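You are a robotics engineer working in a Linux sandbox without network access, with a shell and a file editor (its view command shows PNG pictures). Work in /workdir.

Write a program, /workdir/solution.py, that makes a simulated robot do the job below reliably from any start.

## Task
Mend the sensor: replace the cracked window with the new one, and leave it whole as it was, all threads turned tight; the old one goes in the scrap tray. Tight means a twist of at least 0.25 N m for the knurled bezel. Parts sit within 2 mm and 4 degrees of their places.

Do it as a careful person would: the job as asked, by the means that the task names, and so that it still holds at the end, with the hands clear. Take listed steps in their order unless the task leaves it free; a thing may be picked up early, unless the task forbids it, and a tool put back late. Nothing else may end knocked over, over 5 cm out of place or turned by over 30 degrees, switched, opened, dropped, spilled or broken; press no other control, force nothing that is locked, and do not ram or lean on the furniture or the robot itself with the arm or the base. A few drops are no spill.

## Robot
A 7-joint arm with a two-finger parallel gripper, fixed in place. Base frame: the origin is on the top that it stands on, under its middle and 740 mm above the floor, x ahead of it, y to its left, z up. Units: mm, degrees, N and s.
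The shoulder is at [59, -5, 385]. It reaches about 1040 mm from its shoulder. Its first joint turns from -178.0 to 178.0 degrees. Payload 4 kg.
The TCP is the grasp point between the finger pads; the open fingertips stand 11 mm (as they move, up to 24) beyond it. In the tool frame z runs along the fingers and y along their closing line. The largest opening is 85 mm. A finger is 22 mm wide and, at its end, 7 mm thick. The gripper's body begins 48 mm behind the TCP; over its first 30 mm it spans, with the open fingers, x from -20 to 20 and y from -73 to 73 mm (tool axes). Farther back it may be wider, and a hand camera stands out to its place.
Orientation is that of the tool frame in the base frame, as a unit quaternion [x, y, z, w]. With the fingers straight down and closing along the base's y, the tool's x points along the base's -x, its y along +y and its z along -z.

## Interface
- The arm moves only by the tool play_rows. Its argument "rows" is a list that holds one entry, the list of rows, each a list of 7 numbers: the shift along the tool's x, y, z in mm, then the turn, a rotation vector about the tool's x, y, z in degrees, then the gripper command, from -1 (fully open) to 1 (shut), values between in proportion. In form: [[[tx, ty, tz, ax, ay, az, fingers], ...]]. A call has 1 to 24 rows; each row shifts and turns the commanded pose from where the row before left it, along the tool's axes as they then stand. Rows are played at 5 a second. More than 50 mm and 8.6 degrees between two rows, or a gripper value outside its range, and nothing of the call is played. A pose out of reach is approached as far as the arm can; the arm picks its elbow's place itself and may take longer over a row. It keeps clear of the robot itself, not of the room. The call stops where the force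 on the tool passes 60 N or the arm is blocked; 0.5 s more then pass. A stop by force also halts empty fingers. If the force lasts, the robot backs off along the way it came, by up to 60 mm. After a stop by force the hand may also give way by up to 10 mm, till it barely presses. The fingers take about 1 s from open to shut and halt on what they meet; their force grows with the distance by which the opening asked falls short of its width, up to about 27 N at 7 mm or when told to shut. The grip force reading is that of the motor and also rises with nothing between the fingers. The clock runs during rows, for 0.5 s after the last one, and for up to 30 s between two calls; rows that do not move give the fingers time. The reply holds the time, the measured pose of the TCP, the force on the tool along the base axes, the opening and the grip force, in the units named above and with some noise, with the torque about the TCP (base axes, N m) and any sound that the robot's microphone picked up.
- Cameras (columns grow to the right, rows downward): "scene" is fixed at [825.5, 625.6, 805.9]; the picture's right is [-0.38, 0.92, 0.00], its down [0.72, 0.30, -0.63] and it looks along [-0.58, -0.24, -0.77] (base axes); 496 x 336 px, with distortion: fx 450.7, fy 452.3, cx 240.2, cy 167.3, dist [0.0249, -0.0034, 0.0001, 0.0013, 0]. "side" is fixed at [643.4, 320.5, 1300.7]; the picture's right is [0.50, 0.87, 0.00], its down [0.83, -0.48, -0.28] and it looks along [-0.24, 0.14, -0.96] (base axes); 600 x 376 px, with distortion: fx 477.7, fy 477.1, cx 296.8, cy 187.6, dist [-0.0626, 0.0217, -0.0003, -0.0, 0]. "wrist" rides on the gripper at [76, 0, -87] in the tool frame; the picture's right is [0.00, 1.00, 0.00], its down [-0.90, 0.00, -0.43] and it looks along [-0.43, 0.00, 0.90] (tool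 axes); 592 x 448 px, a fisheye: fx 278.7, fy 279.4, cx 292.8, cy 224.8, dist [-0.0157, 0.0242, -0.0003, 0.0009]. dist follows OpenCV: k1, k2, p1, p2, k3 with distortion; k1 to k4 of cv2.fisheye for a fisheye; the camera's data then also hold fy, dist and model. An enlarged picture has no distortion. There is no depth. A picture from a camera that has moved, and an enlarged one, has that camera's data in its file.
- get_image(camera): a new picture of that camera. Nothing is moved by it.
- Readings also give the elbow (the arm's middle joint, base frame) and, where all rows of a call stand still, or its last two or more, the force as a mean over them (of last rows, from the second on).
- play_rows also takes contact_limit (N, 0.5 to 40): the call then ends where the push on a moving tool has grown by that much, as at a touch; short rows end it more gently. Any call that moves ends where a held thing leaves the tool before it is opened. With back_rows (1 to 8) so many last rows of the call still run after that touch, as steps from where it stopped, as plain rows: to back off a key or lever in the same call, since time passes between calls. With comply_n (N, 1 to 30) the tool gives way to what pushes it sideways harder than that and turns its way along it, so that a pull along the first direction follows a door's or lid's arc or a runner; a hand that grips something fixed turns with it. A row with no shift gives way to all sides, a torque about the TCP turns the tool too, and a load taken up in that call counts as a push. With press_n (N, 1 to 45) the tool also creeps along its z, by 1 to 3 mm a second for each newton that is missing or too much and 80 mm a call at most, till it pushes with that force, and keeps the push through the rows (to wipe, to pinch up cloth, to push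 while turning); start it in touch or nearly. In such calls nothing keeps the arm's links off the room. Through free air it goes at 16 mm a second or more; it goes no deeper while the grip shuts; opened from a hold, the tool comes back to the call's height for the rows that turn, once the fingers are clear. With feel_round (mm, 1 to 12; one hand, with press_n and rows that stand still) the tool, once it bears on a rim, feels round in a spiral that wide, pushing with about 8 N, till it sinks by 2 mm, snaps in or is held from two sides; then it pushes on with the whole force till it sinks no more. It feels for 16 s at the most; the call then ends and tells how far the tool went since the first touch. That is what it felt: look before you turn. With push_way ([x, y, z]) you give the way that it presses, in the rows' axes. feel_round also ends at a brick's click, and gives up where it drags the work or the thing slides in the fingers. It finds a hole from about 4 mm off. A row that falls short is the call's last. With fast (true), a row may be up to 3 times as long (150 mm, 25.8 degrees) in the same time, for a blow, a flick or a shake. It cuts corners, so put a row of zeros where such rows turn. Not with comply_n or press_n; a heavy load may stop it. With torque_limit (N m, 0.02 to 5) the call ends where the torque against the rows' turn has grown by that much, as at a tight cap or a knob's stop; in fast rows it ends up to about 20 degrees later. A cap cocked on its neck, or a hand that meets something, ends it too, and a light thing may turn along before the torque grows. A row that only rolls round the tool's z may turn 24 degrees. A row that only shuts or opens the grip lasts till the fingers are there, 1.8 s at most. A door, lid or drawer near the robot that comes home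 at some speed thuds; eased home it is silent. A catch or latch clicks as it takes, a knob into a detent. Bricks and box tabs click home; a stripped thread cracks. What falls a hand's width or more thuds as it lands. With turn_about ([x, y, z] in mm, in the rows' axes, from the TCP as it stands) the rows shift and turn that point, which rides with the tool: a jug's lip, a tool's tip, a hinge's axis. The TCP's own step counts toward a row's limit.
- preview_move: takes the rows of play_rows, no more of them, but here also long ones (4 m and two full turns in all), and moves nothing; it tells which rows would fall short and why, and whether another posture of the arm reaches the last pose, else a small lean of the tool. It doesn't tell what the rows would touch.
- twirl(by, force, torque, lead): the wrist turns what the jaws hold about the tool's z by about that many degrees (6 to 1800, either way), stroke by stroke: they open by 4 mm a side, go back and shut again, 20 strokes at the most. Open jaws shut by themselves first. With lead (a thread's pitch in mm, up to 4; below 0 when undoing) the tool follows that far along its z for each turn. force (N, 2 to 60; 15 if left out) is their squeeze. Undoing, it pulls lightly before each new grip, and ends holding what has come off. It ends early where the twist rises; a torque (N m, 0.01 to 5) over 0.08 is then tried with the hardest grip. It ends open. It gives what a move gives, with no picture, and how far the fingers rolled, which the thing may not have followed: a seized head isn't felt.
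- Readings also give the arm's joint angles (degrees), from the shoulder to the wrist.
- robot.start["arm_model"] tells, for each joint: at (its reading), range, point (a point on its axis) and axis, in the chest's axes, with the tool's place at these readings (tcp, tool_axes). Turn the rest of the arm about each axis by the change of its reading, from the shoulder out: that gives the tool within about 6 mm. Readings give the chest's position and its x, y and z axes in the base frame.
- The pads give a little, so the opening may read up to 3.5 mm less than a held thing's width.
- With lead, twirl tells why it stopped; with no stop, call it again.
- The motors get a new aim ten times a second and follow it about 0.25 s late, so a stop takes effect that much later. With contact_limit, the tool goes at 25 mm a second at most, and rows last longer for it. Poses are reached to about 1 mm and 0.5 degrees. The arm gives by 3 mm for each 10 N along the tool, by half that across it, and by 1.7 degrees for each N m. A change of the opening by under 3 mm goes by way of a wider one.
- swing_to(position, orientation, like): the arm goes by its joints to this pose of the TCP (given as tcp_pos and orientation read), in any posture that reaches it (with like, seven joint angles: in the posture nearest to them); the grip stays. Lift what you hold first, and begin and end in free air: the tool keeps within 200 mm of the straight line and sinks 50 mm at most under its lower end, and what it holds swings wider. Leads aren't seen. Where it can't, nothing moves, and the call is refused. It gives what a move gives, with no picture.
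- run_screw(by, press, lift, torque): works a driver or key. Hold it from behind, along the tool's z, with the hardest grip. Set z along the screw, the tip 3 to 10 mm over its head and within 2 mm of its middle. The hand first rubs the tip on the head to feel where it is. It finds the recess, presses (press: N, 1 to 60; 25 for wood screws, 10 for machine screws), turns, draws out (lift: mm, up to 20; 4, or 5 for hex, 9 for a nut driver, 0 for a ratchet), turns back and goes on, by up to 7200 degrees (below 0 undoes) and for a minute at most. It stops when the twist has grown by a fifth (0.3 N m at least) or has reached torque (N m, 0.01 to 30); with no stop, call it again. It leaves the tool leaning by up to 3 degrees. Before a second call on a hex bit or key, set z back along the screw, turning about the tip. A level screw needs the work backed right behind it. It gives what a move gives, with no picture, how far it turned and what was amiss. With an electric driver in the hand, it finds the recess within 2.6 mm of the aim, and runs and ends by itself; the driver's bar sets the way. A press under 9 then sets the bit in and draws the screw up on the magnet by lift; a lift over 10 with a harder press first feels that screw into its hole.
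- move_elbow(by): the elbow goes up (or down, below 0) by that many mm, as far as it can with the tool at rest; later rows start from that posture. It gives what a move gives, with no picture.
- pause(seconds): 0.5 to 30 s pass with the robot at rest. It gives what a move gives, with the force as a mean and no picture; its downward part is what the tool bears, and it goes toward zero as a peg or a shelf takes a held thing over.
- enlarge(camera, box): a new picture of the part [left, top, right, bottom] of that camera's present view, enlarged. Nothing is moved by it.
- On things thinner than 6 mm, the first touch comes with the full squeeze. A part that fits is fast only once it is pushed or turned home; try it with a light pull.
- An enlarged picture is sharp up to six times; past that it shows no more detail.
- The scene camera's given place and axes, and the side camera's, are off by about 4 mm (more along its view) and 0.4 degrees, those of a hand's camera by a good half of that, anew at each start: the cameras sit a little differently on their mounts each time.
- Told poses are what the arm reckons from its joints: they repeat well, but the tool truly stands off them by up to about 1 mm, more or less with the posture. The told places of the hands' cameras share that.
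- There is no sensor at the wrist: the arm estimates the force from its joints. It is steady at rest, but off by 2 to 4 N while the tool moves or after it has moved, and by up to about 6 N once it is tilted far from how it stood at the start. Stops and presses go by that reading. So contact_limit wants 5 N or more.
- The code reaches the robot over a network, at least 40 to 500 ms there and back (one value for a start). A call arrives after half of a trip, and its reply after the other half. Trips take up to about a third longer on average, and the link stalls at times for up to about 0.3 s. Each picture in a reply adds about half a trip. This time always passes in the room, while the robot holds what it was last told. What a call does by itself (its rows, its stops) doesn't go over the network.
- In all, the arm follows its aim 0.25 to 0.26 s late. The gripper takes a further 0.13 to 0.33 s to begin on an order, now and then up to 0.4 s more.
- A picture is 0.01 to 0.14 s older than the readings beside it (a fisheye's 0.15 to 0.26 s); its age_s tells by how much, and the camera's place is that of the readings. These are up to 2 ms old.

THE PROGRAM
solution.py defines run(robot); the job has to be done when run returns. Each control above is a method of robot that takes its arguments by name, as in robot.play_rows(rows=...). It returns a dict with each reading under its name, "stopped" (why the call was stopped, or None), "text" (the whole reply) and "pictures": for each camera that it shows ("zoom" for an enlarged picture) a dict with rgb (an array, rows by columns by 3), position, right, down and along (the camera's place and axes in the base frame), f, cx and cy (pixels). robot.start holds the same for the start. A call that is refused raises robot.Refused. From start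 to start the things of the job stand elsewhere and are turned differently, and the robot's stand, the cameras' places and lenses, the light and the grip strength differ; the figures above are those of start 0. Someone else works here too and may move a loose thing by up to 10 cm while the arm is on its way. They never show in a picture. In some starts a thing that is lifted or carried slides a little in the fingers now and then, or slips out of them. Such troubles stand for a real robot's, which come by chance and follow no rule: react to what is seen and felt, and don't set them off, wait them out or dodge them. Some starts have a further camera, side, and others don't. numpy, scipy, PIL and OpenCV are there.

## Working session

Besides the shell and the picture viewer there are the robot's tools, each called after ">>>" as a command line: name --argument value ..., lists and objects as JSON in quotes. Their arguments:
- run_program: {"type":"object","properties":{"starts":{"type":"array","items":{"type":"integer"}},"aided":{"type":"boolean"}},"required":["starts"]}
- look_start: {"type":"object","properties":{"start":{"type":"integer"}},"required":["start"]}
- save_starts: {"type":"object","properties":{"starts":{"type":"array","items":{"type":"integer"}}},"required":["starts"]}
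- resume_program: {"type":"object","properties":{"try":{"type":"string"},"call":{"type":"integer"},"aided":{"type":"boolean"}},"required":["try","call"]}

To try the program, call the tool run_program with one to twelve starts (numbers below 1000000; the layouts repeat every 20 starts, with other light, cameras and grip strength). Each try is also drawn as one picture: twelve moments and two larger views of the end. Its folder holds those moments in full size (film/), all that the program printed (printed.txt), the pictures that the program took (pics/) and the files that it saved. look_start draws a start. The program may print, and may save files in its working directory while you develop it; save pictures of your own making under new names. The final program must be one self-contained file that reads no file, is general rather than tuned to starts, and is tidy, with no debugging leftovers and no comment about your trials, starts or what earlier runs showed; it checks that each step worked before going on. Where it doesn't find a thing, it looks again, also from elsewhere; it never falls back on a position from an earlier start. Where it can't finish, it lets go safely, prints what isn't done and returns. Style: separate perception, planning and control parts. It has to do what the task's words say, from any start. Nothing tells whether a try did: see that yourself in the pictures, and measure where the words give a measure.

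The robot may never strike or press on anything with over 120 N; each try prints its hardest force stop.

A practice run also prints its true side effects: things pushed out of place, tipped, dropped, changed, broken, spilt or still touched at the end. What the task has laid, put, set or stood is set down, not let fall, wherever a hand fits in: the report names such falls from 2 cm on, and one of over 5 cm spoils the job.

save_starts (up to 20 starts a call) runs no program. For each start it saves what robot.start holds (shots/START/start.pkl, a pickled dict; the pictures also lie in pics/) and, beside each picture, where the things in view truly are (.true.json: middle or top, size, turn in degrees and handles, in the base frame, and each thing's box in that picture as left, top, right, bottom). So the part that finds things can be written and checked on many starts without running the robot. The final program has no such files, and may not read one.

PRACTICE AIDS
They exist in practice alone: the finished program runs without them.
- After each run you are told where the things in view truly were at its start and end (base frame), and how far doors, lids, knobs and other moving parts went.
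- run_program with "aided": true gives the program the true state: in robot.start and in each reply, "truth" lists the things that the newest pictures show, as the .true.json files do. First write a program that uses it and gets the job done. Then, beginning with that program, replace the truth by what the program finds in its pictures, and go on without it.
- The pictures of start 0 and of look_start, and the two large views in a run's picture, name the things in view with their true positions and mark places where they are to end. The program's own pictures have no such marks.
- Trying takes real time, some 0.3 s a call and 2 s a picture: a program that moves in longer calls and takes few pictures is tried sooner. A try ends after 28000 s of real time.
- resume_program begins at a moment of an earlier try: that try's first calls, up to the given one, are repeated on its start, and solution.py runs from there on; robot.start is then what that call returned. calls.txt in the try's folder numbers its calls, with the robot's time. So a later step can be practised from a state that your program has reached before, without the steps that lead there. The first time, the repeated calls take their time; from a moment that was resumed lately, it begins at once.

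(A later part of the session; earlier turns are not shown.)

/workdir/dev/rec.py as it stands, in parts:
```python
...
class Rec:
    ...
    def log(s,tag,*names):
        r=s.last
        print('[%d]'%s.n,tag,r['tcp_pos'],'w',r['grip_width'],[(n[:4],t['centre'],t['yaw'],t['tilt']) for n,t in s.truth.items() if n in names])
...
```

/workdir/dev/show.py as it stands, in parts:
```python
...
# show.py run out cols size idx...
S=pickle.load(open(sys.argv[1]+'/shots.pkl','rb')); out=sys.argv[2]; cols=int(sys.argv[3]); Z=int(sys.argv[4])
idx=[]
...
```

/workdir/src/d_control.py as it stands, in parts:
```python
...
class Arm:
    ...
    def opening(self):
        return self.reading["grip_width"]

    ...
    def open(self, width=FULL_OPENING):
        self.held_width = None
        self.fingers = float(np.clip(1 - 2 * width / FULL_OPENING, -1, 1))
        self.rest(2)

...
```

View /workdir/dev/t.png

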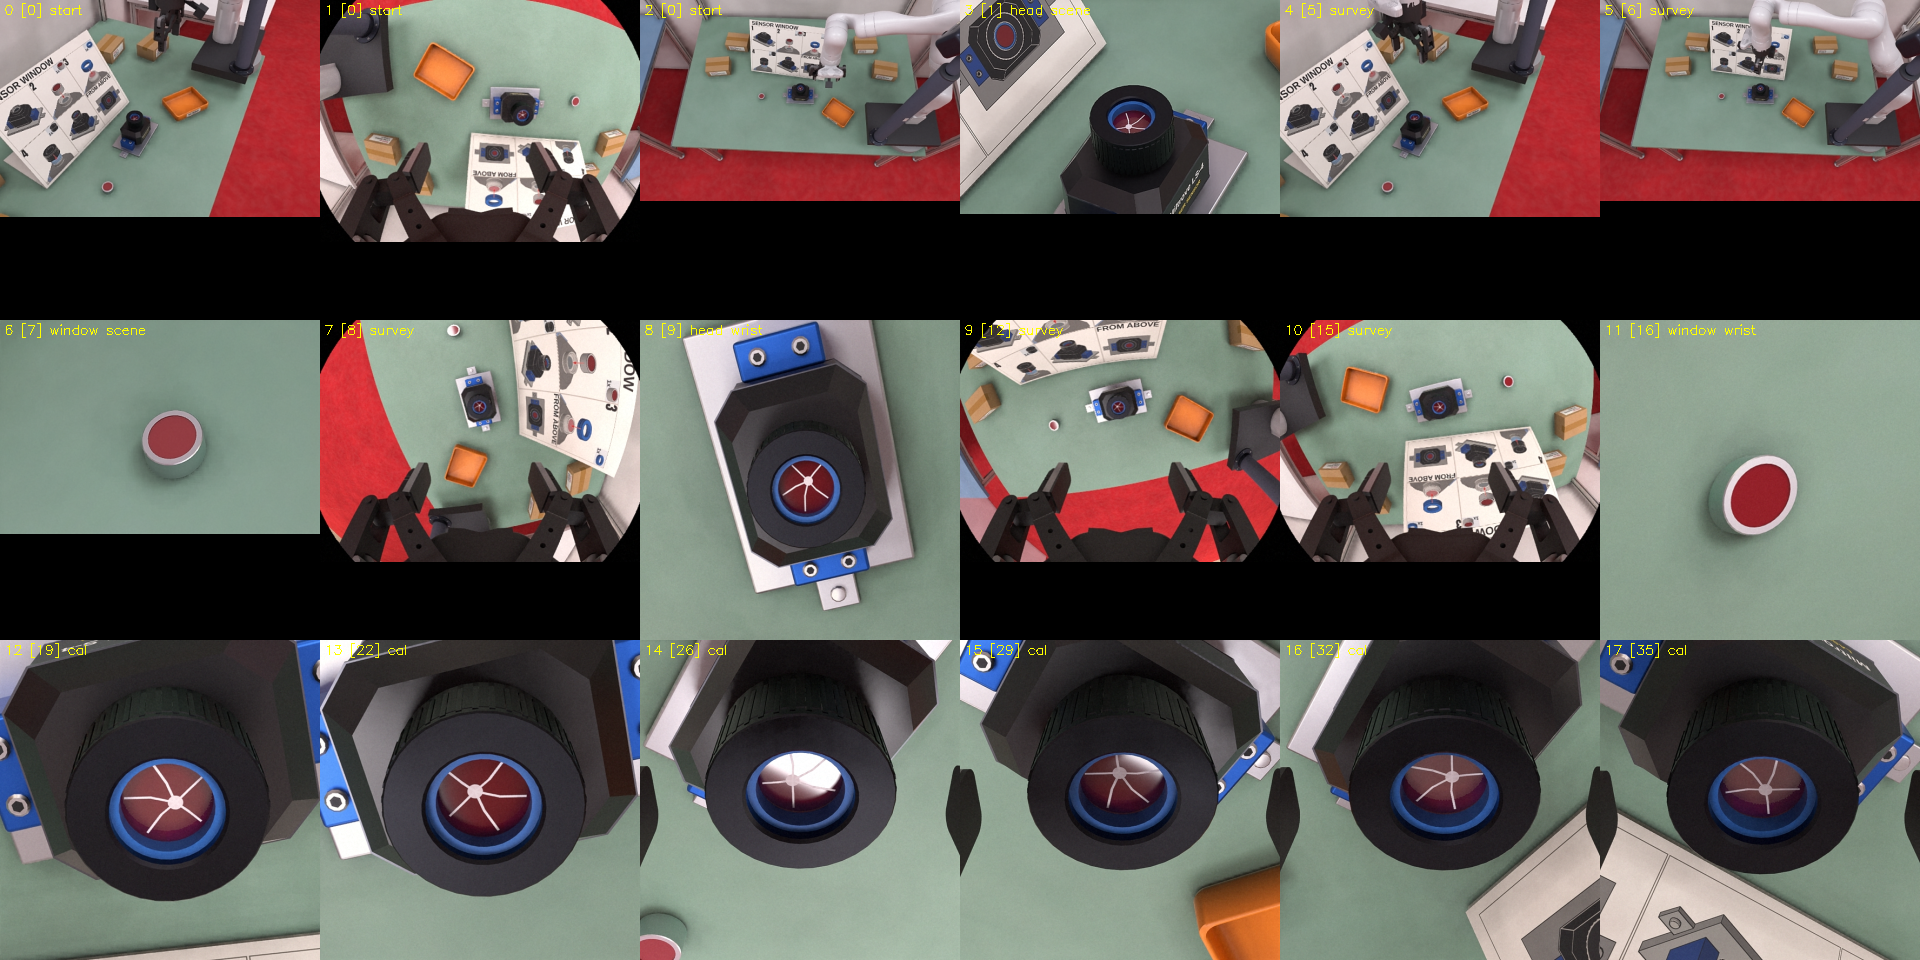

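```bash
cd /workdir && cat > dev/data.py <<'EOF'
import pickle,glob,cv2,numpy as np,sys
def load(run):
    S=pickle.load(open(glob.glob('/workdir/runs/'+run+'/shots.pkl')[0],'rb'))
    for s in S: s['pic']['rgb']=cv2.imdecode(s['pic']['rgb'],1)
    return S
def surveys():
    for i in range(20,40): yield i,load('01[56]_start%d'%i)
def code(*parts):
    ns={'__name__':'__main__'}
    for p in parts: 
        f=glob.glob('/workdir/src/%s_*.py'%p)[0]; exec(compile(open(f).read(),f,'exec'),ns)
    return ns
def montage(ims,out,cols,Z):
    o=[]
    for im,txt in ims:
        k=Z/max(im.shape[:2]); im=cv2.resize(im,None,fx=k,fy=k,interpolation=cv2.INTER_AREA)
        o.append((im,txt))
    H=max(i.shape[0] for i,t in o); p=[]
    for im,txt in o:
        c=np.zeros((H,Z,3),np.uint8); c[:im.shape[0],:im.shape[1]]=im[:H,:Z,::-1]
        cv2.putText(c,txt,(4,14),0,0.45,(0,255,255),1); p.append(c)
    while len(p)%cols: p.append(p[0]*0)
    cv2.imwrite(out,np.vstack([np.hstack(p[i:i+cols]) for i in range(0,len(p),cols)]))
np.set_printoptions(precision=2,suppress=True,linewidth=200)
EOF
cat > dev/stat.py <<'EOF'
from data import *
def proj(p,P):
    c=(np.array(P,float)-p['position'])@np.array([p['right'],p['down'],p['along']]).T
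    x,y,z=c[...,0],c[...,1],c[...,2]; r=np.hypot(x,y)
    if p.get('model')=='fisheye':
        t=np.arctan2(r,z); k=p['dist']; s=t*(1+k[0]*t**2+k[1]*t**4+k[2]*t**6+k[3]*t**8)/r
    else:
        k=p.get('dist',[0,0]); q=(r/z)**2; s=(1+k[0]*q+k[1]*q*q)/z
    return np.stack([p['cx']+p['f']*x*s,p['cy']+p.get('fy',p['f'])*y*s],-1)
from collections import defaultdict
D=defaultdict(list)
for i,S in surveys():
    T=S[-1]['truth']; ref={}
    for s in S:
        p=s['pic']; L=np.log(cv2.GaussianBlur(p['rgb'].astype(np.float32),(0,0),0.7 if s['cam']!='zoom' else 1.5)+8)
        u,v,g=L[...,1]-L[...,0],L[...,1]-L[...,2],L[...,1]
        cam=s['cam'] if s['cam']!='zoom' else ('scene' if 'scene' in s['tag'] else 'wrist')
        if s['cam']!='zoom':
            m=(u+v>0.15)&(u>0.02)&(v>-0.02)&(g>4.2); t=np.array([np.median(u[m]),np.median(v[m]),np.median(g[m])]); ref[cam]=t
            D['table '+cam].append([*t,m.mean()])
        t=ref[cam]; F=np.stack([u,v,g],-1)-t
        def add(name,c,r,z):
            a=np.linspace(0,6.28,12); q=proj(p,np.stack([c[0]+r*np.cos(a),c[1]+r*np.sin(a),z+0*a],1)).round().astype(int)
            if (q>=0).all() and (q[:,0]<F.shape[1]).all() and (q[:,1]<F.shape[0]).all(): D[name]+=list(F[q[:,1],q[:,0]])
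        if s['tag']=='survey' and cam=='wrist':
            add('tray',T['scrap tray']['centre'],25,4); add('bezeltop',T['seal ring']['centre'],22,98); add('glass',T['new window']['centre'],5,16); add('table near win',T['new window']['centre'],32,0)
        if s['tag']=='cal': add('z bezeltop',T['seal ring']['centre'],22,98)
        if s['tag'].startswith('window'): add('z table',T['new window']['centre'],35,0)
for k,v in D.items():
    print(k,len(v)); print(np.percentile(v,[0,2,10,50,90,98,100],axis=0).T)
EOF
mv dev/stat.py dev/cstat.py; cd dev && python3 cstat.py
```

```text
table scene 40
[[0.12 0.12 0.13 0.15 0.18 0.18 0.18]
 [0.08 0.08 0.09 0.11 0.14 0.16 0.16]
 [4.86 4.88 4.9  5.   5.12 5.15 5.17]
 [0.27 0.27 0.3  0.35 0.39 0.44 0.45]]
table wrist 80
[[0.04 0.05 0.12 0.14 0.16 0.17 0.17]
 [0.04 0.04 0.08 0.1  0.13 0.15 0.15]
 [4.91 4.94 4.97 5.07 5.19 5.24 5.33]
 [0.24 0.27 0.3  0.38 0.45 0.47 0.48]]
table side 40
[[0.11 0.11 0.13 0.15 0.18 0.2  0.2 ]
 [0.06 0.07 0.08 0.1  0.13 0.14 0.14]
 [4.81 4.81 4.87 5.   5.08 5.13 5.14]
 [0.2  0.25 0.27 0.33 0.43 0.6  0.63]]
z table 480
[[-1.15 -0.3  -0.01  0.    0.01  0.02  0.38]
 [-0.7  -0.16 -0.01 -0.    0.01  0.02  0.02]
 [-1.68 -1.26 -0.19 -0.02  0.09  0.18  0.44]]
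tray 648
[[-0.78 -0.75 -0.72 -0.65 -0.59 -0.53 -0.38]
 [ 0.01  0.26  0.29  0.38  0.55  0.67  0.73]
 [-0.42 -0.29 -0.22 -0.1  -0.02  0.01  0.04]]
bezeltop 720
[[-0.24 -0.21 -0.2  -0.16 -0.14 -0.12  0.06]
 [-0.46 -0.29 -0.24 -0.21 -0.19 -0.16 -0.13]
 [-1.44 -1.38 -1.33 -1.05 -0.92 -0.87 -0.72]]
glass 708
[[-1.62 -1.47 -1.38 -1.2  -0.79 -0.15 -0.14]
 [-0.37 -0.3  -0.28 -0.21 -0.15 -0.11 -0.08]
 [-1.71 -1.48 -1.39 -1.18 -0.75  0.43  0.52]]
table near win 696
[[-0.3  -0.15 -0.01  0.01  0.02  0.03  0.03]
 [-0.21 -0.07 -0.01  0.    0.02  0.02  0.03]
 [-1.38 -0.44 -0.22 -0.09  0.02  0.08  0.31]]
z bezeltop 1440
[[-0.35 -0.26 -0.24 -0.19 -0.16 -0.15 -0.14]
 [-0.25 -0.23 -0.22 -0.2  -0.18 -0.17 -0.14]
 [-2.23 -1.88 -1.72 -1.42 -0.92 -0.76 -0.65]]
```

```bash
cd /workdir && cat > dev/prof.py <<'EOF'
from data import *
from cstat_p import proj
S=load('014_start6')
def ortho(i,c,z,R=32,k=9):
    g=np.arange(-R*k,R*k+1)/k; X,Y=np.meshgrid(g,g)
    q=proj(S[i]['pic'],np.stack([c[0]+X,c[1]+Y,z+0*X],-1)).astype(np.float32)
    im=cv2.remap(S[i]['pic']['rgb'],q[...,0],q[...,1],cv2.INTER_LINEAR)
    im=(255*(im/255.)**0.55).astype(np.uint8)
    return im,str(i)
ims=[((255*(S[i]['pic']['rgb'][130:470,130:470]/255.)**0.55).astype(np.uint8),str(i)) for i in (16,18,21,43,45,68)]
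montage([(cv2.resize(i,None,fx=2,fy=2,interpolation=cv2.INTER_CUBIC),t) for i,t in ims],'t.png',3,620)
EOF
cd dev && sed -n 1,9p cstat.py > cstat_p.py && python3 prof.py
```

```text
(no output)
```

View /workdir/dev/t.png

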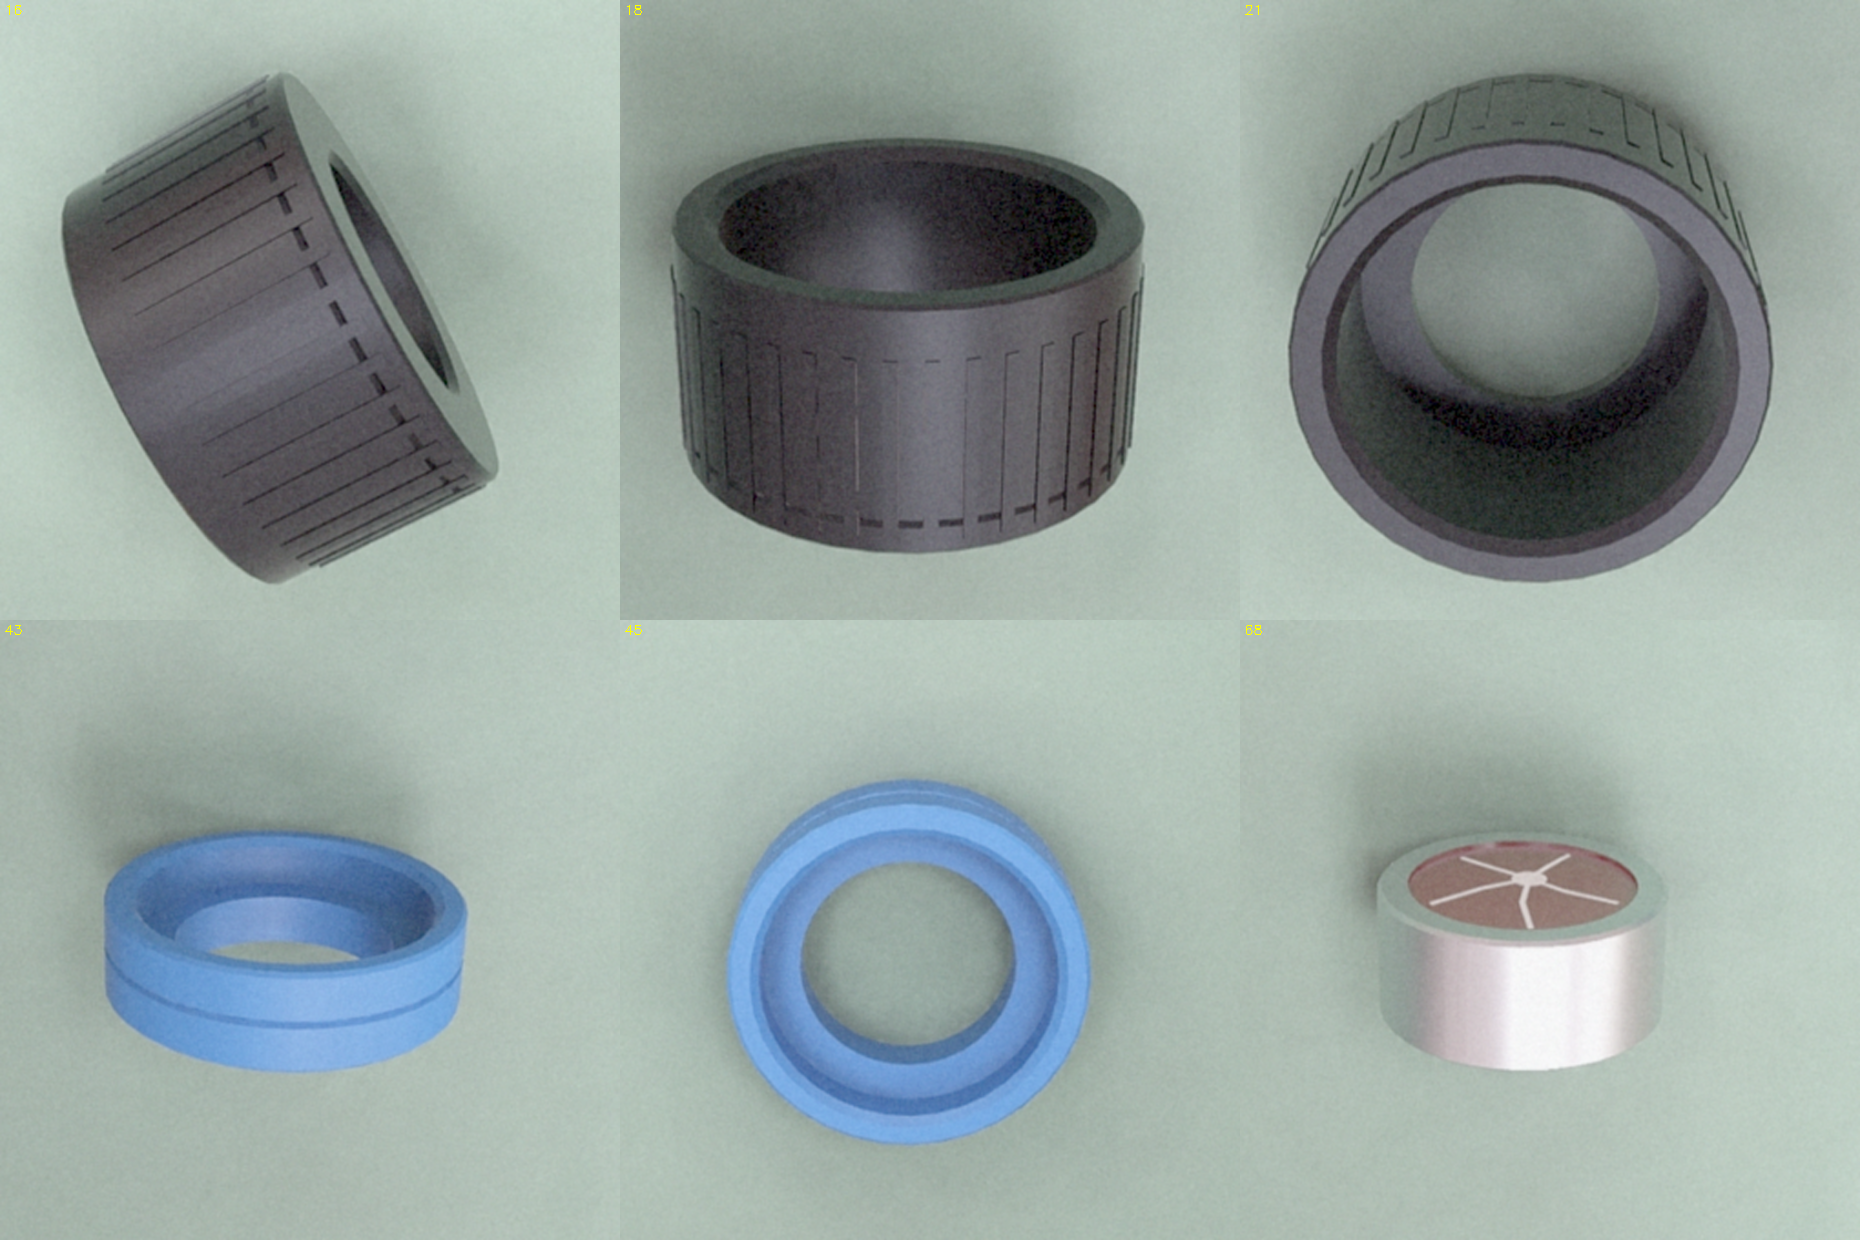

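```bash
cd /workdir && cat > src/a_head.py <<'EOF'
"""Replace the cracked window of a laser sensor.

The bezel is unscrewed and parked, the seal ring is parked, the cracked window
goes into the scrap tray, and then the new window, the seal ring and the bezel
go back on and the bezel is turned tight. Units: mm, degrees, N, N m.
"""
from dataclasses import dataclass, replace
from functools import cached_property

import cv2
import numpy as np
from scipy import ndimage
from scipy.optimize import least_squares
from scipy.spatial.transform import Rotation

# ---------------------------------------------------------------------------
# Dimensions and shared types
# ---------------------------------------------------------------------------

UP = np.array([0.0, 0.0, 1.0])

SHOULDER = np.array([60.0, 0.0, 385.0])
UPPER_ARM, FOREARM, HAND_LENGTH = 420.8, 314.4, 309.5
FULL_OPENING = 85.3
FINGER_HALF_WIDTH = 11.0

UNSEEN, TABLE, PALE, DARK, BLUE, RED, ORANGE = range(7)

TRAY_LENGTH, TRAY_WIDTH, TRAY_HEIGHT, TRAY_FLOOR = 140.0, 110.0, 28.0, 4.0


@dataclass(frozen=True)
class Part:
    """A round part. Its edges are circles, each a height over its middle and a radius."""
    name: str
    colours: tuple
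    width: float
    height: float
    rim: tuple      # the upper outer edge; the lower one mirrors it
    bores: tuple    # the inner edges
    seat: float     # height of its middle when it is in place on the sensor
    grip: float     # how far over its foot the fingertips take it


WINDOW = Part("new window", (PALE, RED), 34.0, 16.0, (7.7, 16.8),
              ((8.0, 13.5), (0.0, 0.0), (-8.0, 13.5)), 80.0, 7.5)
OLD_WINDOW = replace(WINDOW, name="cracked window")
SEAL = Part("seal ring", (BLUE,), 42.0, 12.0, (5.7, 21.0),
            ((6.0, 13.0), (0.0, 13.0), (-6.0, 18.5)), 88.0, 1.5)
BEZEL = Part("bezel", (DARK,), 54.0, 29.0, (14.2, 26.3),
             ((14.5, 15.7), (12.0, 14.5), (-14.5, 23.0)), 83.5, 4.0)
HEAD = replace(BEZEL, name="sensor", bores=((14.5, 15.7), (12.0, 14.5), (10.5, 13.0), (4.5, 13.0)))


@dataclass(frozen=True, eq=False)
class Place:
    """Where a part is: its middle, and its axis from foot to top."""
    centre: np.ndarray
    axis: np.ndarray

    @property
    def tilt(self):
        return np.degrees(np.arccos(np.clip(self.axis[2], -1, 1)))


class Mishap(Exception):
    """A step went wrong in a way that looking and trying again may cure."""


class Dropped(Mishap):
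    """The held part has left the fingers."""


class GiveUp(Exception):
    """The job cannot be finished."""


def point(xy, z):
    return np.array([xy[0], xy[1], z], float)


def unit(vector):
    return vector / np.maximum(np.linalg.norm(vector, axis=-1, keepdims=True), 1e-9)


def wrap(angle):
    return (angle + 180.0) % 360.0 - 180.0


def bearing(vector):
    return np.degrees(np.arctan2(vector[1], vector[0]))


def heading(angle):
    return np.array([np.cos(np.radians(angle)), np.sin(np.radians(angle)), 0.0])


def circle(radius, height, count):
    angles = np.linspace(0, 2 * np.pi, count, endpoint=False)
    return np.column_stack([radius * np.cos(angles), radius * np.sin(angles), np.full(count, height)])


def flat_distance(a, b):
    return np.linalg.norm(np.asarray(a)[..., :2] - np.asarray(b)[..., :2], axis=-1)


def azimuth(xy):
    """Direction in which the arm reaches out to a place."""
    return bearing(np.asarray(xy[:2]) - SHOULDER[:2])


def fingertip(opening):
    """How far the fingertips stand beyond the TCP at this opening."""
    return 0.935 * np.sqrt(57.15 ** 2 - (opening / 2 - 4.9) ** 2) - 29.2


@dataclass(frozen=True, eq=False)
class Pose:
    """A tool pose, told relative to the vertical plane of the arm.

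    With roll and lean at zero the fingers point down and the hand camera is
    on the side away from the base. Roll is counter-clockwise seen from above;
    lean points the fingers away from the base.
    """
    pos: np.ndarray
    roll: float = 0.0
    lean: float = 0.0

    @property
    def rot(self):
        turn = Rotation.from_euler("ZYZ", [azimuth(self.pos), -self.lean, self.roll], degrees=True)
        return turn * Rotation.from_euler("x", 180, degrees=True)

    def shifted(self, shift):
        return replace(self, pos=self.pos + shift)

    def at_height(self, z):
        return replace(self, pos=point(self.pos, z))


def blend(a, b, share):
    """The pose that lies this share of the way from a to b."""
    return Pose(a.pos + share * (b.pos - a.pos), a.roll + share * (b.roll - a.roll),
                a.lean + share * (b.lean - a.lean))


EOF
cat > src/b_perception.py <<'EOF'
# ---------------------------------------------------------------------------
# Perception: what one picture shows
# ---------------------------------------------------------------------------

EDGE_DIRECTIONS = 12
EDGE_CONTRAST = 0.012
CELL_PIXELS = 5


class View:
    """A picture together with the place and the lens of its camera."""

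    def __init__(self, picture, shift=0.0, table_tint=None):
        self.picture = picture
        self.position = np.array(picture["position"], float) + shift
        self.axes = np.array([picture[key] for key in ("right", "down", "along")], float)
        self.rgb = np.asarray(picture["rgb"], np.float32)
        self.table_tint = self._commonest_green() if table_tint is None else table_tint

    def pixels(self, local):
        """Pixels of points that are given in the camera's own axes."""
        lens = self.picture
        across = np.maximum(np.linalg.norm(local[..., :2], axis=-1, keepdims=True), 1e-9)
        angle = np.arctan2(across, local[..., 2:])
        if lens.get("model") == "fisheye":
            spread, terms = angle, lens["dist"]
        else:
            spread, terms = np.tan(np.minimum(angle, 1.0)), lens.get("dist", ())[:2]
        spread = spread * (1 + sum(k * spread ** (2 * n + 2) for n, k in enumerate(terms)))
        focal = [lens["f"], lens.get("fy", lens["f"])]
        return local[..., :2] * spread / across * focal + [lens["cx"], lens["cy"]]

    def project(self, points):
        return self.pixels((points - self.position) @ self.axes.T)

    def shift_by_pixels(self, place, shift):
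        """The point, as high as the place, that shows so many pixels from it."""
        ray = place - self.position
        ray = ray / (ray @ self.axes[2]) + shift @ self.axes[:2] / self.picture["f"]
        return self.at_height(self.position + ray, place[2])

    def at_height(self, place, z):
        """The point at this height on the line of sight through a place."""
        ray = place - self.position
        return self.position + ray * (z - self.position[2]) / ray[2]

    def scale(self, place):
        """Pixels for each mm at a place."""
        return self.picture["f"] / np.linalg.norm(place - self.position)

    @cached_property
    def tint(self):
        """Green over red, green over blue and brightness, all as logarithms."""
        light = np.log(cv2.GaussianBlur(self.rgb, (0, 0), 0.7) + 8)
        red, green, blue = np.moveaxis(light, -1, 0)
        return np.stack([green - red, green - blue, green], axis=-1)

    def _commonest_green(self):
        tints = self.tint.reshape(-1, 3)
        tints = tints[(tints[:, 0] + tints[:, 1] > 0.16) & (tints[:, 2] > 4.2)]
        counts, steps, _ = np.histogram2d(tints[:, 0], tints[:, 1], 32, [[0, 0.32], [0, 0.32]])
        peak = np.unravel_index(ndimage.gaussian_filter(counts, 1).argmax(), counts.shape)
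        near = flat_distance(tints, steps[list(peak)] + 0.005) < 0.04
        return np.median(tints[near], axis=0) if near.sum() > 2000 else np.array([0.15, 0.11, 5.0])

    @cached_property
    def colours(self):
        """The colour class of each pixel, judged against the table top."""
        unred, unblue, bright = np.moveaxis(self.tint - self.table_tint, -1, 0)
        tests = {UNSEEN: self.rgb.max(axis=-1) < 4,
                 TABLE: (np.hypot(unred, unblue) < 0.07) & (bright > -0.75),
                 ORANGE: (unred < -0.5) & (unblue > 0.2) & (bright > -0.9),
                 RED: (unred < -0.5) & (unblue < 0.05),
                 BLUE: (unred > 0.05) & (unblue < -0.35),
                 DARK: bright < -0.5}
        return np.select(list(tests.values()), list(tests), PALE).astype(np.uint8)

    def colours_at(self, points):
        return sample(self.colours, self.project(points), order=0)

    @cached_property
    def slopes(self):
        """Relative change of light for each pixel to the right and down, in its strongest colour."""
        light = np.log(cv2.GaussianBlur(self.rgb, (0, 0), 1.3) + 40)
        right, down = (cv2.Sobel(light, -1, *way, scale=1 / 8) for way in ((1, 0), (0, 1)))
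        strongest = np.hypot(right, down).argmax(axis=-1)[..., None]
        return [np.take_along_axis(slope, strongest, -1)[..., 0] for slope in (right, down)]

    @cached_property
    def edge_cells(self):
        """For each direction, a coarse map of how plainly an edge runs across it."""
        normals = circle(1, 0, 2 * EDGE_DIRECTIONS)[:EDGE_DIRECTIONS, :2]
        reach = np.ones((2 * CELL_PIXELS - 1,) * 2, np.uint8)
        maps = [cv2.blur(plainness(*self.slopes, normal).astype(np.float32), (3, 3)) for normal in normals]
        return np.array([cv2.dilate(each, reach)[::CELL_PIXELS, ::CELL_PIXELS] for each in maps])


def sample(image, pixels, order=1):
    return ndimage.map_coordinates(image, [pixels[..., 1], pixels[..., 0]], order=order)


def plainness(right, down, normal):
    """From 0 to 1: how plainly these slopes show an edge with this normal."""
    across = right * normal[..., 0] + down * normal[..., 1]
    along = down * normal[..., 0] - right * normal[..., 1]
    return across ** 2 / (across ** 2 + 6 * along ** 2 + EDGE_CONTRAST ** 2)


def frame_of(place, eye):
    """Axes of a part, with the first one toward the eye."""
    side = unit(np.cross(place.axis, eye - place.centre) + 1e-6)
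    return np.array([np.cross(side, place.axis), side, place.axis])


def outline(part, place, view, spacing):
    """The edges of a part that a view can see.

    Gives points on them, told from the part's middle, the normals there in
    the picture, and the share of the part's girth that each point stands for.
    """
    frame = frame_of(place, view.position)
    eye = frame @ (view.position - place.centre)
    top, radius = part.rim
    rings = []
    for height in (top, -top):
        ring = circle(radius, height, int(2 * np.pi * radius / spacing))
        rings.append(ring[((eye[2] - height) * height > 0) | (ring[:, 0] * eye[0] > radius ** 2)])
    for height, bore in part.bores if abs(eye[2]) > part.height else ():
        ring = circle(bore, height, int(2 * np.pi * bore / spacing))
        for other_height, other_bore in part.bores:
            share = (other_height - height) / (eye[2] - height)
            if share > 0:
                ring = ring[flat_distance(ring + share * (eye - ring), (0, 0)) < other_bore]
        rings.append(ring)
    points = np.vstack(rings)
    ways = unit(np.cross(UP, points))
    if eye[0] > radius:
        angle = np.degrees(np.arccos(radius / eye[0]))
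        flanks = [radius * heading(side * angle) + height * UP
                  for side in (1, -1) for height in np.arange(-top, top, spacing)]
        points, ways = np.vstack([points, flanks]), np.vstack([ways, [UP] * len(flanks)])
    points, ways = points @ frame, ways @ frame
    steps = view.project(place.centre + points + ways) - view.project(place.centre + points)
    shares = np.linalg.norm(steps, axis=1) / view.scale(place.centre) * spacing / (np.pi * part.width)
    return points, unit(steps[:, ::-1] * [1, -1]), shares


def wall_points(part, place, view):
    """Points in the wall of a part, which show its colour from any side."""
    top, radius = part.rim
    wall = np.vstack([circle(radius - 2, height, 12) for height in (1 - top, 0, top - 1)])
    return place.centre + wall @ frame_of(place, view.position)


def slide_over(part, guesses, view, radius):
    """Slide each guess over the picture to where it matches best; give the best ones first."""
    reach = int(radius * view.scale(guesses[0].centre) / CELL_PIXELS) + 1
    coloured = np.isin(view.colours, part.colours)[None, ::CELL_PIXELS, ::CELL_PIXELS]
    layers = np.concatenate([view.edge_cells, coloured])
    last = np.array(layers.shape[:0:-1]) - 1
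    windows = np.lib.stride_tricks.sliding_window_view(
        np.pad(layers, [(0, 0), (reach, reach), (reach, reach)]) - 0.4, (2 * reach + 1,) * 2, (1, 2))
    found = []
    for guess in guesses:
        points, normals, shares = outline(part, guess, view, 3.0)
        wall = wall_points(part, guess, view)
        layer = np.rint(np.arctan2(normals[:, 1], normals[:, 0]) / np.pi * EDGE_DIRECTIONS)
        layer = np.append(layer.astype(int) % EDGE_DIRECTIONS, [EDGE_DIRECTIONS] * len(wall))
        cells = np.rint(view.project(np.vstack([guess.centre + points, wall])) / CELL_PIXELS)
        columns, rows = np.clip(cells, 0, last).astype(int).T
        weights = np.append(shares, [1 / len(wall)] * len(wall)).astype(np.float32)
        _, merit, _, best = cv2.minMaxLoc(np.tensordot(weights, windows[layer, rows, columns], 1))
        centre = view.shift_by_pixels(guess.centre, CELL_PIXELS * (np.array(best) - reach))
        found.append((merit, Place(centre, guess.axis)))
    return [place for _, place in sorted(found, key=lambda entry: -entry[0])]


def nearest_edges(view, pixels, normals, reach):
    """Where the best edge lies along each normal, in pixels, and how plain it is."""
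    offsets = np.arange(-reach, reach, 0.25)
    lines = pixels[:, None] + offsets[:, None] * normals[:, None]
    right, down = (sample(slope, lines) for slope in view.slopes)
    plain = plainness(right, down, normals[:, None])
    strength = ndimage.gaussian_filter1d(np.hypot(right, down), 3, axis=1)
    crest = strength >= ndimage.maximum_filter1d(strength, 3, axis=1, mode="constant", cval=np.inf)
    best = (crest * plain * strength ** 0.3 * (1 - 0.6 * (offsets / reach) ** 2)).argmax(axis=1)
    return offsets[best], (crest * plain)[np.arange(len(pixels)), best]


def snap_to_edges(part, place, view):
    """Draw a rough place onto the edges in the picture; give it with its merit and support."""
    scale = view.scale(place.centre)
    for reach in (2.5, 2.0, 1.4, 1.0, 0.7):
        points, normals, shares = outline(part, place, view, 1.5)
        pixels = view.project(place.centre + points)
        offsets, plain = nearest_edges(view, pixels, normals, max(reach * scale, 2.5))
        tilt_axes = frame_of(place, view.position)[:2] / part.rim[1]

        def misses(step):
            moved = place.centre + step[:3] + points + np.cross(step[3:] @ tilt_axes, points)
            miss = (((view.project(moved) - pixels) * normals).sum(axis=1) - offsets) / scale
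            return np.append(miss * plain, 0.05 * step)

        step = least_squares(misses, np.zeros(5), loss="cauchy", f_scale=0.25 * reach, max_nfev=12).x
        place = Place(place.centre + step[:3], Rotation.from_rotvec(step[3:] @ tilt_axes).apply(place.axis))
    points, normals, shares = outline(part, place, view, 1.5)
    _, plain = nearest_edges(view, view.project(place.centre + points), normals, max(0.5 * scale, 2.0))
    return place, shares @ (plain - 0.3), shares @ plain / shares.sum()


def fit_part(part, guesses, view, radius):
    """The place of the part in an enlarged view, within a radius of one of the guesses, or None."""
    fits = [snap_to_edges(part, place, view) for place in slide_over(part, guesses, view, radius)[:6]]
    place, merit, support = max(fits, key=lambda fit: fit[1])
    coloured = np.isin(view.colours_at(wall_points(part, place, view)), part.colours).mean()
    return place, merit, support, coloured


def resting_guesses(part, near, view, floor=0.0):
    """The ways in which a part can lie on a level surface, on the line of sight through a place."""
    flat, on_edge = (view.at_height(near, floor + size / 2) for size in (part.height, part.width))
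    return [Place(flat, UP), Place(flat, -UP)] + [Place(on_edge, axis) for axis in circle(1, 0, 36)]


def tumbled_guesses(near, view):
    """Any attitude at any height up to the top of the sensor, on the line of sight through a place."""
    axes = np.vstack([circle(np.sin(tilt), np.cos(tilt), 1 + int(24 * np.sin(tilt)))
                      for tilt in np.linspace(0, np.pi, 13)])
    return [Place(view.at_height(near, z), axis) for z in range(12, 120, 11) for axis in axes]


EOF
cat > dev/tfit.py <<'EOF'
from data import *
import time
globals().update(code('a','b'))
P={'knurled bezel':BEZEL,'seal ring':SEAL,'cracked window':WINDOW}
S=load('014_start6'); tint=View(S[3]['pic']).table_tint
ims=[]
def draw(view,part,place):
    im=view.rgb.astype(np.uint8).copy(); pts,_,_=outline(part,place,view,1.5)
    for q in view.project(place.centre+pts): cv2.circle(im,tuple(int(round(v*16)) for v in q),20,(255,255,0),-1,cv2.LINE_AA,4)
    return im
if __name__=='__main__':
  for i,s in enumerate(S):
    if s['cam']!='zoom': continue
    v=View(s['pic'],table_tint=tint); t=time.time()
    if s['tag']=='cal': part,n=HEAD,'knurled bezel'
    else: n=s['tag'].split(' ',1)[1]; part=P[n]
    T=s['truth'][n]; c=np.array(T['centre'])
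    g=resting_guesses(part,c+[9,-8,0],v,T['foot_top_z'][0])
    pl,m,su,co=fit_part(part,g,v,30)
    R=Rotation.from_quat(s['quat'])
    print(i,s['tag'][:12],R.inv().apply(pl.centre-c),'tilt %.1f/%d'%(pl.tilt,T['tilt']),pl.axis,'merit %.2f sup %.2f col %.2f  %.1fs'%(m,su,co,time.time()-t))
    ims.append((draw(v,part,pl),str(i)))
  pickle.dump(ims,open('/tmp/ims.pkl','wb'))
EOF
cd dev && python3 tfit.py
```

```text
6 cal [ 0.1  -1.33  1.79] tilt 4.2/0 [ 0.07 -0.02  1.  ] merit 0.88 sup 0.56 col 0.89  0.5s
7 cal [ 0.94  0.16 -5.69] tilt 1.1/0 [-0.01 -0.02  1.  ] merit 1.50 sup 0.75 col 0.94  0.5s
8 cal [ 2.91  0.46 -6.1 ] tilt 1.0/0 [-0.02 -0.01  1.  ] merit 1.35 sup 0.70 col 0.92  0.5s
9 cal [ 2.56 -1.12 -5.63] tilt 1.1/0 [-0.01  0.01  1.  ] merit 1.40 sup 0.72 col 0.92  0.5s
10 held knurled [ 2.58  0.44 -4.35] tilt 1.2/1 [-0.02  0.01  1.  ] merit 0.80 sup 0.60 col 0.97  0.4s
11 look knurled [ 2.87 -1.2  -6.41] tilt 1.2/0 [0.01 0.01 1.  ] merit 0.63 sup 0.52 col 0.81  0.4s
12 look knurled [ 1.25 -0.47 -5.86] tilt 1.8/0 [-0.01 -0.03  1.  ] merit 1.17 sup 0.72 col 0.94  0.4s
13 look knurled [ 2.09  0.27 -5.4 ] tilt 1.2/0 [-0.02 -0.    1.  ] merit 1.01 sup 0.66 col 0.92  0.4s
16 look knurled [-2.21 -0.8   0.98] tilt 89.3/90 [-0.99 -0.1   0.01] merit 0.33 sup 0.48 col 0.92  0.3s
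17 look knurled [-8.05  2.91 18.56] tilt 91.3/90 [ 1.    0.1  -0.02] merit 0.36 sup 0.49 col 0.94  0.4s
18 look knurled [-2.41 -1.59  4.8 ] tilt 90.5/90 [-1.   -0.02 -0.01] merit 0.17 sup 0.38 col 0.94  0.4s
20 look knurled [ 3.03 -0.34 -5.09] tilt 179.5/179 [-0.01  0.   -1.  ] merit 1.02 sup 0.66 col 0.86  0.4s
21 look knurled [ 1.29 -1.49 -4.29] tilt 178.7/179 [-0.02  0.   -1.  ] merit 1.30 sup 0.76 col 0.94  0.4s
22 look knurled [ 1.05  0.39 -4.52] tilt 179.2/179 [ 0.01 -0.01 -1.  ] merit 1.37 sup 0.79 col 0.89  0.4s
24 look knurled [-1.53 -0.87  6.56] tilt 90.1/90 [ 1.    0.06 -0.  ] merit 0.74 sup 0.69 col 0.94  0.4s
25 look knurled [-6.85 -1.16 16.06] tilt 90.3/90 [ 1.    0.06 -0.01] merit 0.69 sup 0.66 col 0.94  0.4s
26 look knurled [-5.01 -0.21  5.93] tilt 89.6/90 [-1.   -0.03  0.01] merit 0.24 sup 0.42 col 1.00  0.4s
28 look knurled [ 3.16 -1.43 -5.58] tilt 1.3/0 [0.02 0.   1.  ] merit 0.68 sup 0.54 col 0.78  0.4s
29 look knurled [ 1.2  -0.41 -5.75] tilt 1.7/0 [-0.01 -0.03  1.  ] merit 1.03 sup 0.67 col 0.97  0.4s
30 look knurled [ 2.48  0.64 -5.46] tilt 1.1/0 [-0.02 -0.    1.  ] merit 1.08 sup 0.68 col 0.94  0.4s
32 pre knurled  [ 2.55  0.74 -6.31] tilt 1.0/0 [-0.02 -0.    1.  ] merit 1.16 sup 0.71 col 0.92  0.4s
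33 held knurled [ 1.95  1.02 -3.8 ] tilt 0.7/0 [0.01 0.   1.  ] merit 0.79 sup 0.59 col 0.97  0.4s
34 pre seal rin [ 1.13  0.92 -2.98] tilt 0.2/0 [ 0. -0.  1.] merit 1.35 sup 0.88 col 1.00  0.4s
35 held seal ri [ 0.17  0.58 -1.37] tilt 0.8/0 [ 0.01 -0.01  1.  ] merit 1.36 sup 0.88 col 1.00  0.4s
36 look seal ri [ 1.65 -1.21 -2.76] tilt 0.4/0 [-0.   -0.01  1.  ] merit 1.21 sup 0.81 col 1.00  0.3s
37 look seal ri [-0.25 -0.49 -2.68] tilt 0.3/0 [-0. -0.  1.] merit 1.28 sup 0.84 col 1.00  0.3s
38 look seal ri [ 1.13  0.46 -2.85] tilt 0.4/0 [0.01 0.   1.  ] merit 1.20 sup 0.80 col 1.00  0.3s
41 look seal ri [ 1.06 -0.94 -2.41] tilt 91.0/90 [ 1.    0.05 -0.02] merit 0.71 sup 0.70 col 1.00  0.3s
42 look seal ri [-0.41 -0.6  -3.13] tilt 89.4/90 [-1.   -0.04  0.01] merit 0.75 sup 0.77 col 1.00  0.3s
43 look seal ri [ 0.8   0.32 -2.63] tilt 90.3/90 [-1.   -0.04 -0.01] merit 1.11 sup 0.78 col 1.00  0.3s
45 look seal ri [ 0.9  -1.81 -2.99] tilt 179.9/180 [-0. -0. -1.] merit 1.94 sup 0.90 col 1.00  0.3s
46 look seal ri [-0.33 -0.13 -3.9 ] tilt 179.9/180 [-0. -0. -1.] merit 1.99 sup 0.92 col 1.00  0.3s
47 look seal ri [ 1.29 -0.1  -2.54] tilt 179.8/180 [-0. -0. -1.] merit 2.03 sup 0.93 col 1.00  0.3s
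49 look seal ri [ 0.45 -0.64 -2.69] tilt 90.5/90 [ 1.    0.07 -0.01] merit 0.81 sup 0.76 col 1.00  0.3s
50 look seal ri [ 0.74 -0.95 -2.66] tilt 90.5/90 [ 1.    0.06 -0.01] merit 0.76 sup 0.73 col 1.00  0.3s
51 look seal ri [ 0.29 -0.11 -2.11] tilt 89.8/90 [1.   0.06 0.  ] merit 1.05 sup 0.81 col 1.00  0.3s
53 look seal ri [ 1.59 -1.71 -3.24] tilt 0.3/0 [-0. -0.  1.] merit 1.24 sup 0.82 col 1.00  0.3s
54 look seal ri [-0.59 -0.46 -2.85] tilt 0.5/0 [-0.01 -0.    1.  ] merit 1.28 sup 0.84 col 1.00  0.3s
55 look seal ri [ 1.49  0.51 -2.87] tilt 0.4/0 [0.01 0.   1.  ] merit 1.22 sup 0.82 col 1.00  0.4s
57 pre seal rin [ 1.33  0.72 -3.18] tilt 0.4/0 [0. 0. 1.] merit 1.53 sup 0.94 col 1.00  0.4s
58 held seal ri [ 0.93  0.42 -2.2 ] tilt 0.7/0 [ 0.01 -0.    1.  ] merit 1.32 sup 0.86 col 1.00  0.4s
59 pre cracked  [-0.78 -0.15 -1.19] tilt 179.6/0 [ 0.    0.01 -1.  ] merit 0.97 sup 0.72 col 0.89  0.3s
60 held cracked [ 0.3   0.32 -2.56] tilt 1.3/0 [-0.02 -0.    1.  ] merit 1.23 sup 0.83 col 0.67  0.3s
61 look cracked [ 1.01 -0.9  -1.28] tilt 178.6/0 [-0.01 -0.02 -1.  ] merit 1.25 sup 0.84 col 0.92  0.3s
62 look cracked [-0.47 -0.72 -1.8 ] tilt 1.1/0 [ 0.02 -0.01  1.  ] merit 1.16 sup 0.80 col 0.92  0.3s
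63 look cracked [-0.93  0.55 -1.19] tilt 0.9/0 [-0.01 -0.01  1.  ] merit 1.11 sup 0.78 col 0.83  0.3s
66 look cracked [ 0.87 -1.15 -3.47] tilt 90.3/90 [ 1.    0.06 -0.  ] merit 0.69 sup 0.68 col 0.83  0.3s
67 look cracked [ 0.38 -0.67 -2.89] tilt 90.2/90 [ 1.    0.06 -0.  ] merit 0.71 sup 0.69 col 0.81  0.3s
68 look cracked [ 0.58  0.13 -2.51] tilt 90.3/90 [ 1.    0.06 -0.  ] merit 0.86 sup 0.74 col 0.67  0.3s
70 look cracked [ 1.13 -1.11 -1.33] tilt 178.4/180 [-0.01 -0.03 -1.  ] merit 1.23 sup 0.84 col 0.92  0.3s
71 look cracked [-0.68 -1.4  -1.56] tilt 178.9/180 [-0.02  0.01 -1.  ] merit 1.17 sup 0.81 col 0.92  0.3s
72 look cracked [-0.02  0.45 -1.42] tilt 178.9/180 [ 0.02  0.01 -1.  ] merit 1.10 sup 0.78 col 0.81  0.3s
74 look cracked [ 1.43 -1.26 -2.94] tilt 89.7/90 [-1.   -0.06  0.  ] merit 0.75 sup 0.71 col 0.83  0.3s
75 look cracked [-0.   -0.85 -3.07] tilt 89.8/90 [-1.   -0.07  0.  ] merit 0.69 sup 0.68 col 0.78  0.3s
76 look cracked [ 0.84  0.28 -2.39] tilt 89.7/90 [-1.   -0.05  0.01] merit 0.89 sup 0.75 col 0.67  0.3s
78 look cracked [ 1.07 -1.09 -1.3 ] tilt 178.7/0 [-0.01 -0.02 -1.  ] merit 1.21 sup 0.83 col 0.92  0.3s
79 look cracked [-0.47 -0.55 -1.71] tilt 178.9/0 [-0.02  0.01 -1.  ] merit 1.18 sup 0.81 col 0.92  0.3s
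80 look cracked [ 0.48  0.14 -1.51] tilt 179.0/0 [ 0.01  0.01 -1.  ] merit 1.10 sup 0.78 col 0.83  0.3s
```

```bash
cd /workdir/dev && cat > pick.py <<'EOF'
from data import *
ims=pickle.load(open('/tmp/ims.pkl','rb')); cols,Z,crop=map(int,sys.argv[1:4]); want=sys.argv[4:]
sel=[(im[crop:im.shape[0]-crop,crop:im.shape[1]-crop],t) for im,t in ims if not want or t.split()[0] in want]
montage(sel,'/workdir/dev/t.png',cols,Z)
EOF
python3 pick.py 4 472 60 6 7 10 11 16 17 18 26
```

```text
(no output)
```

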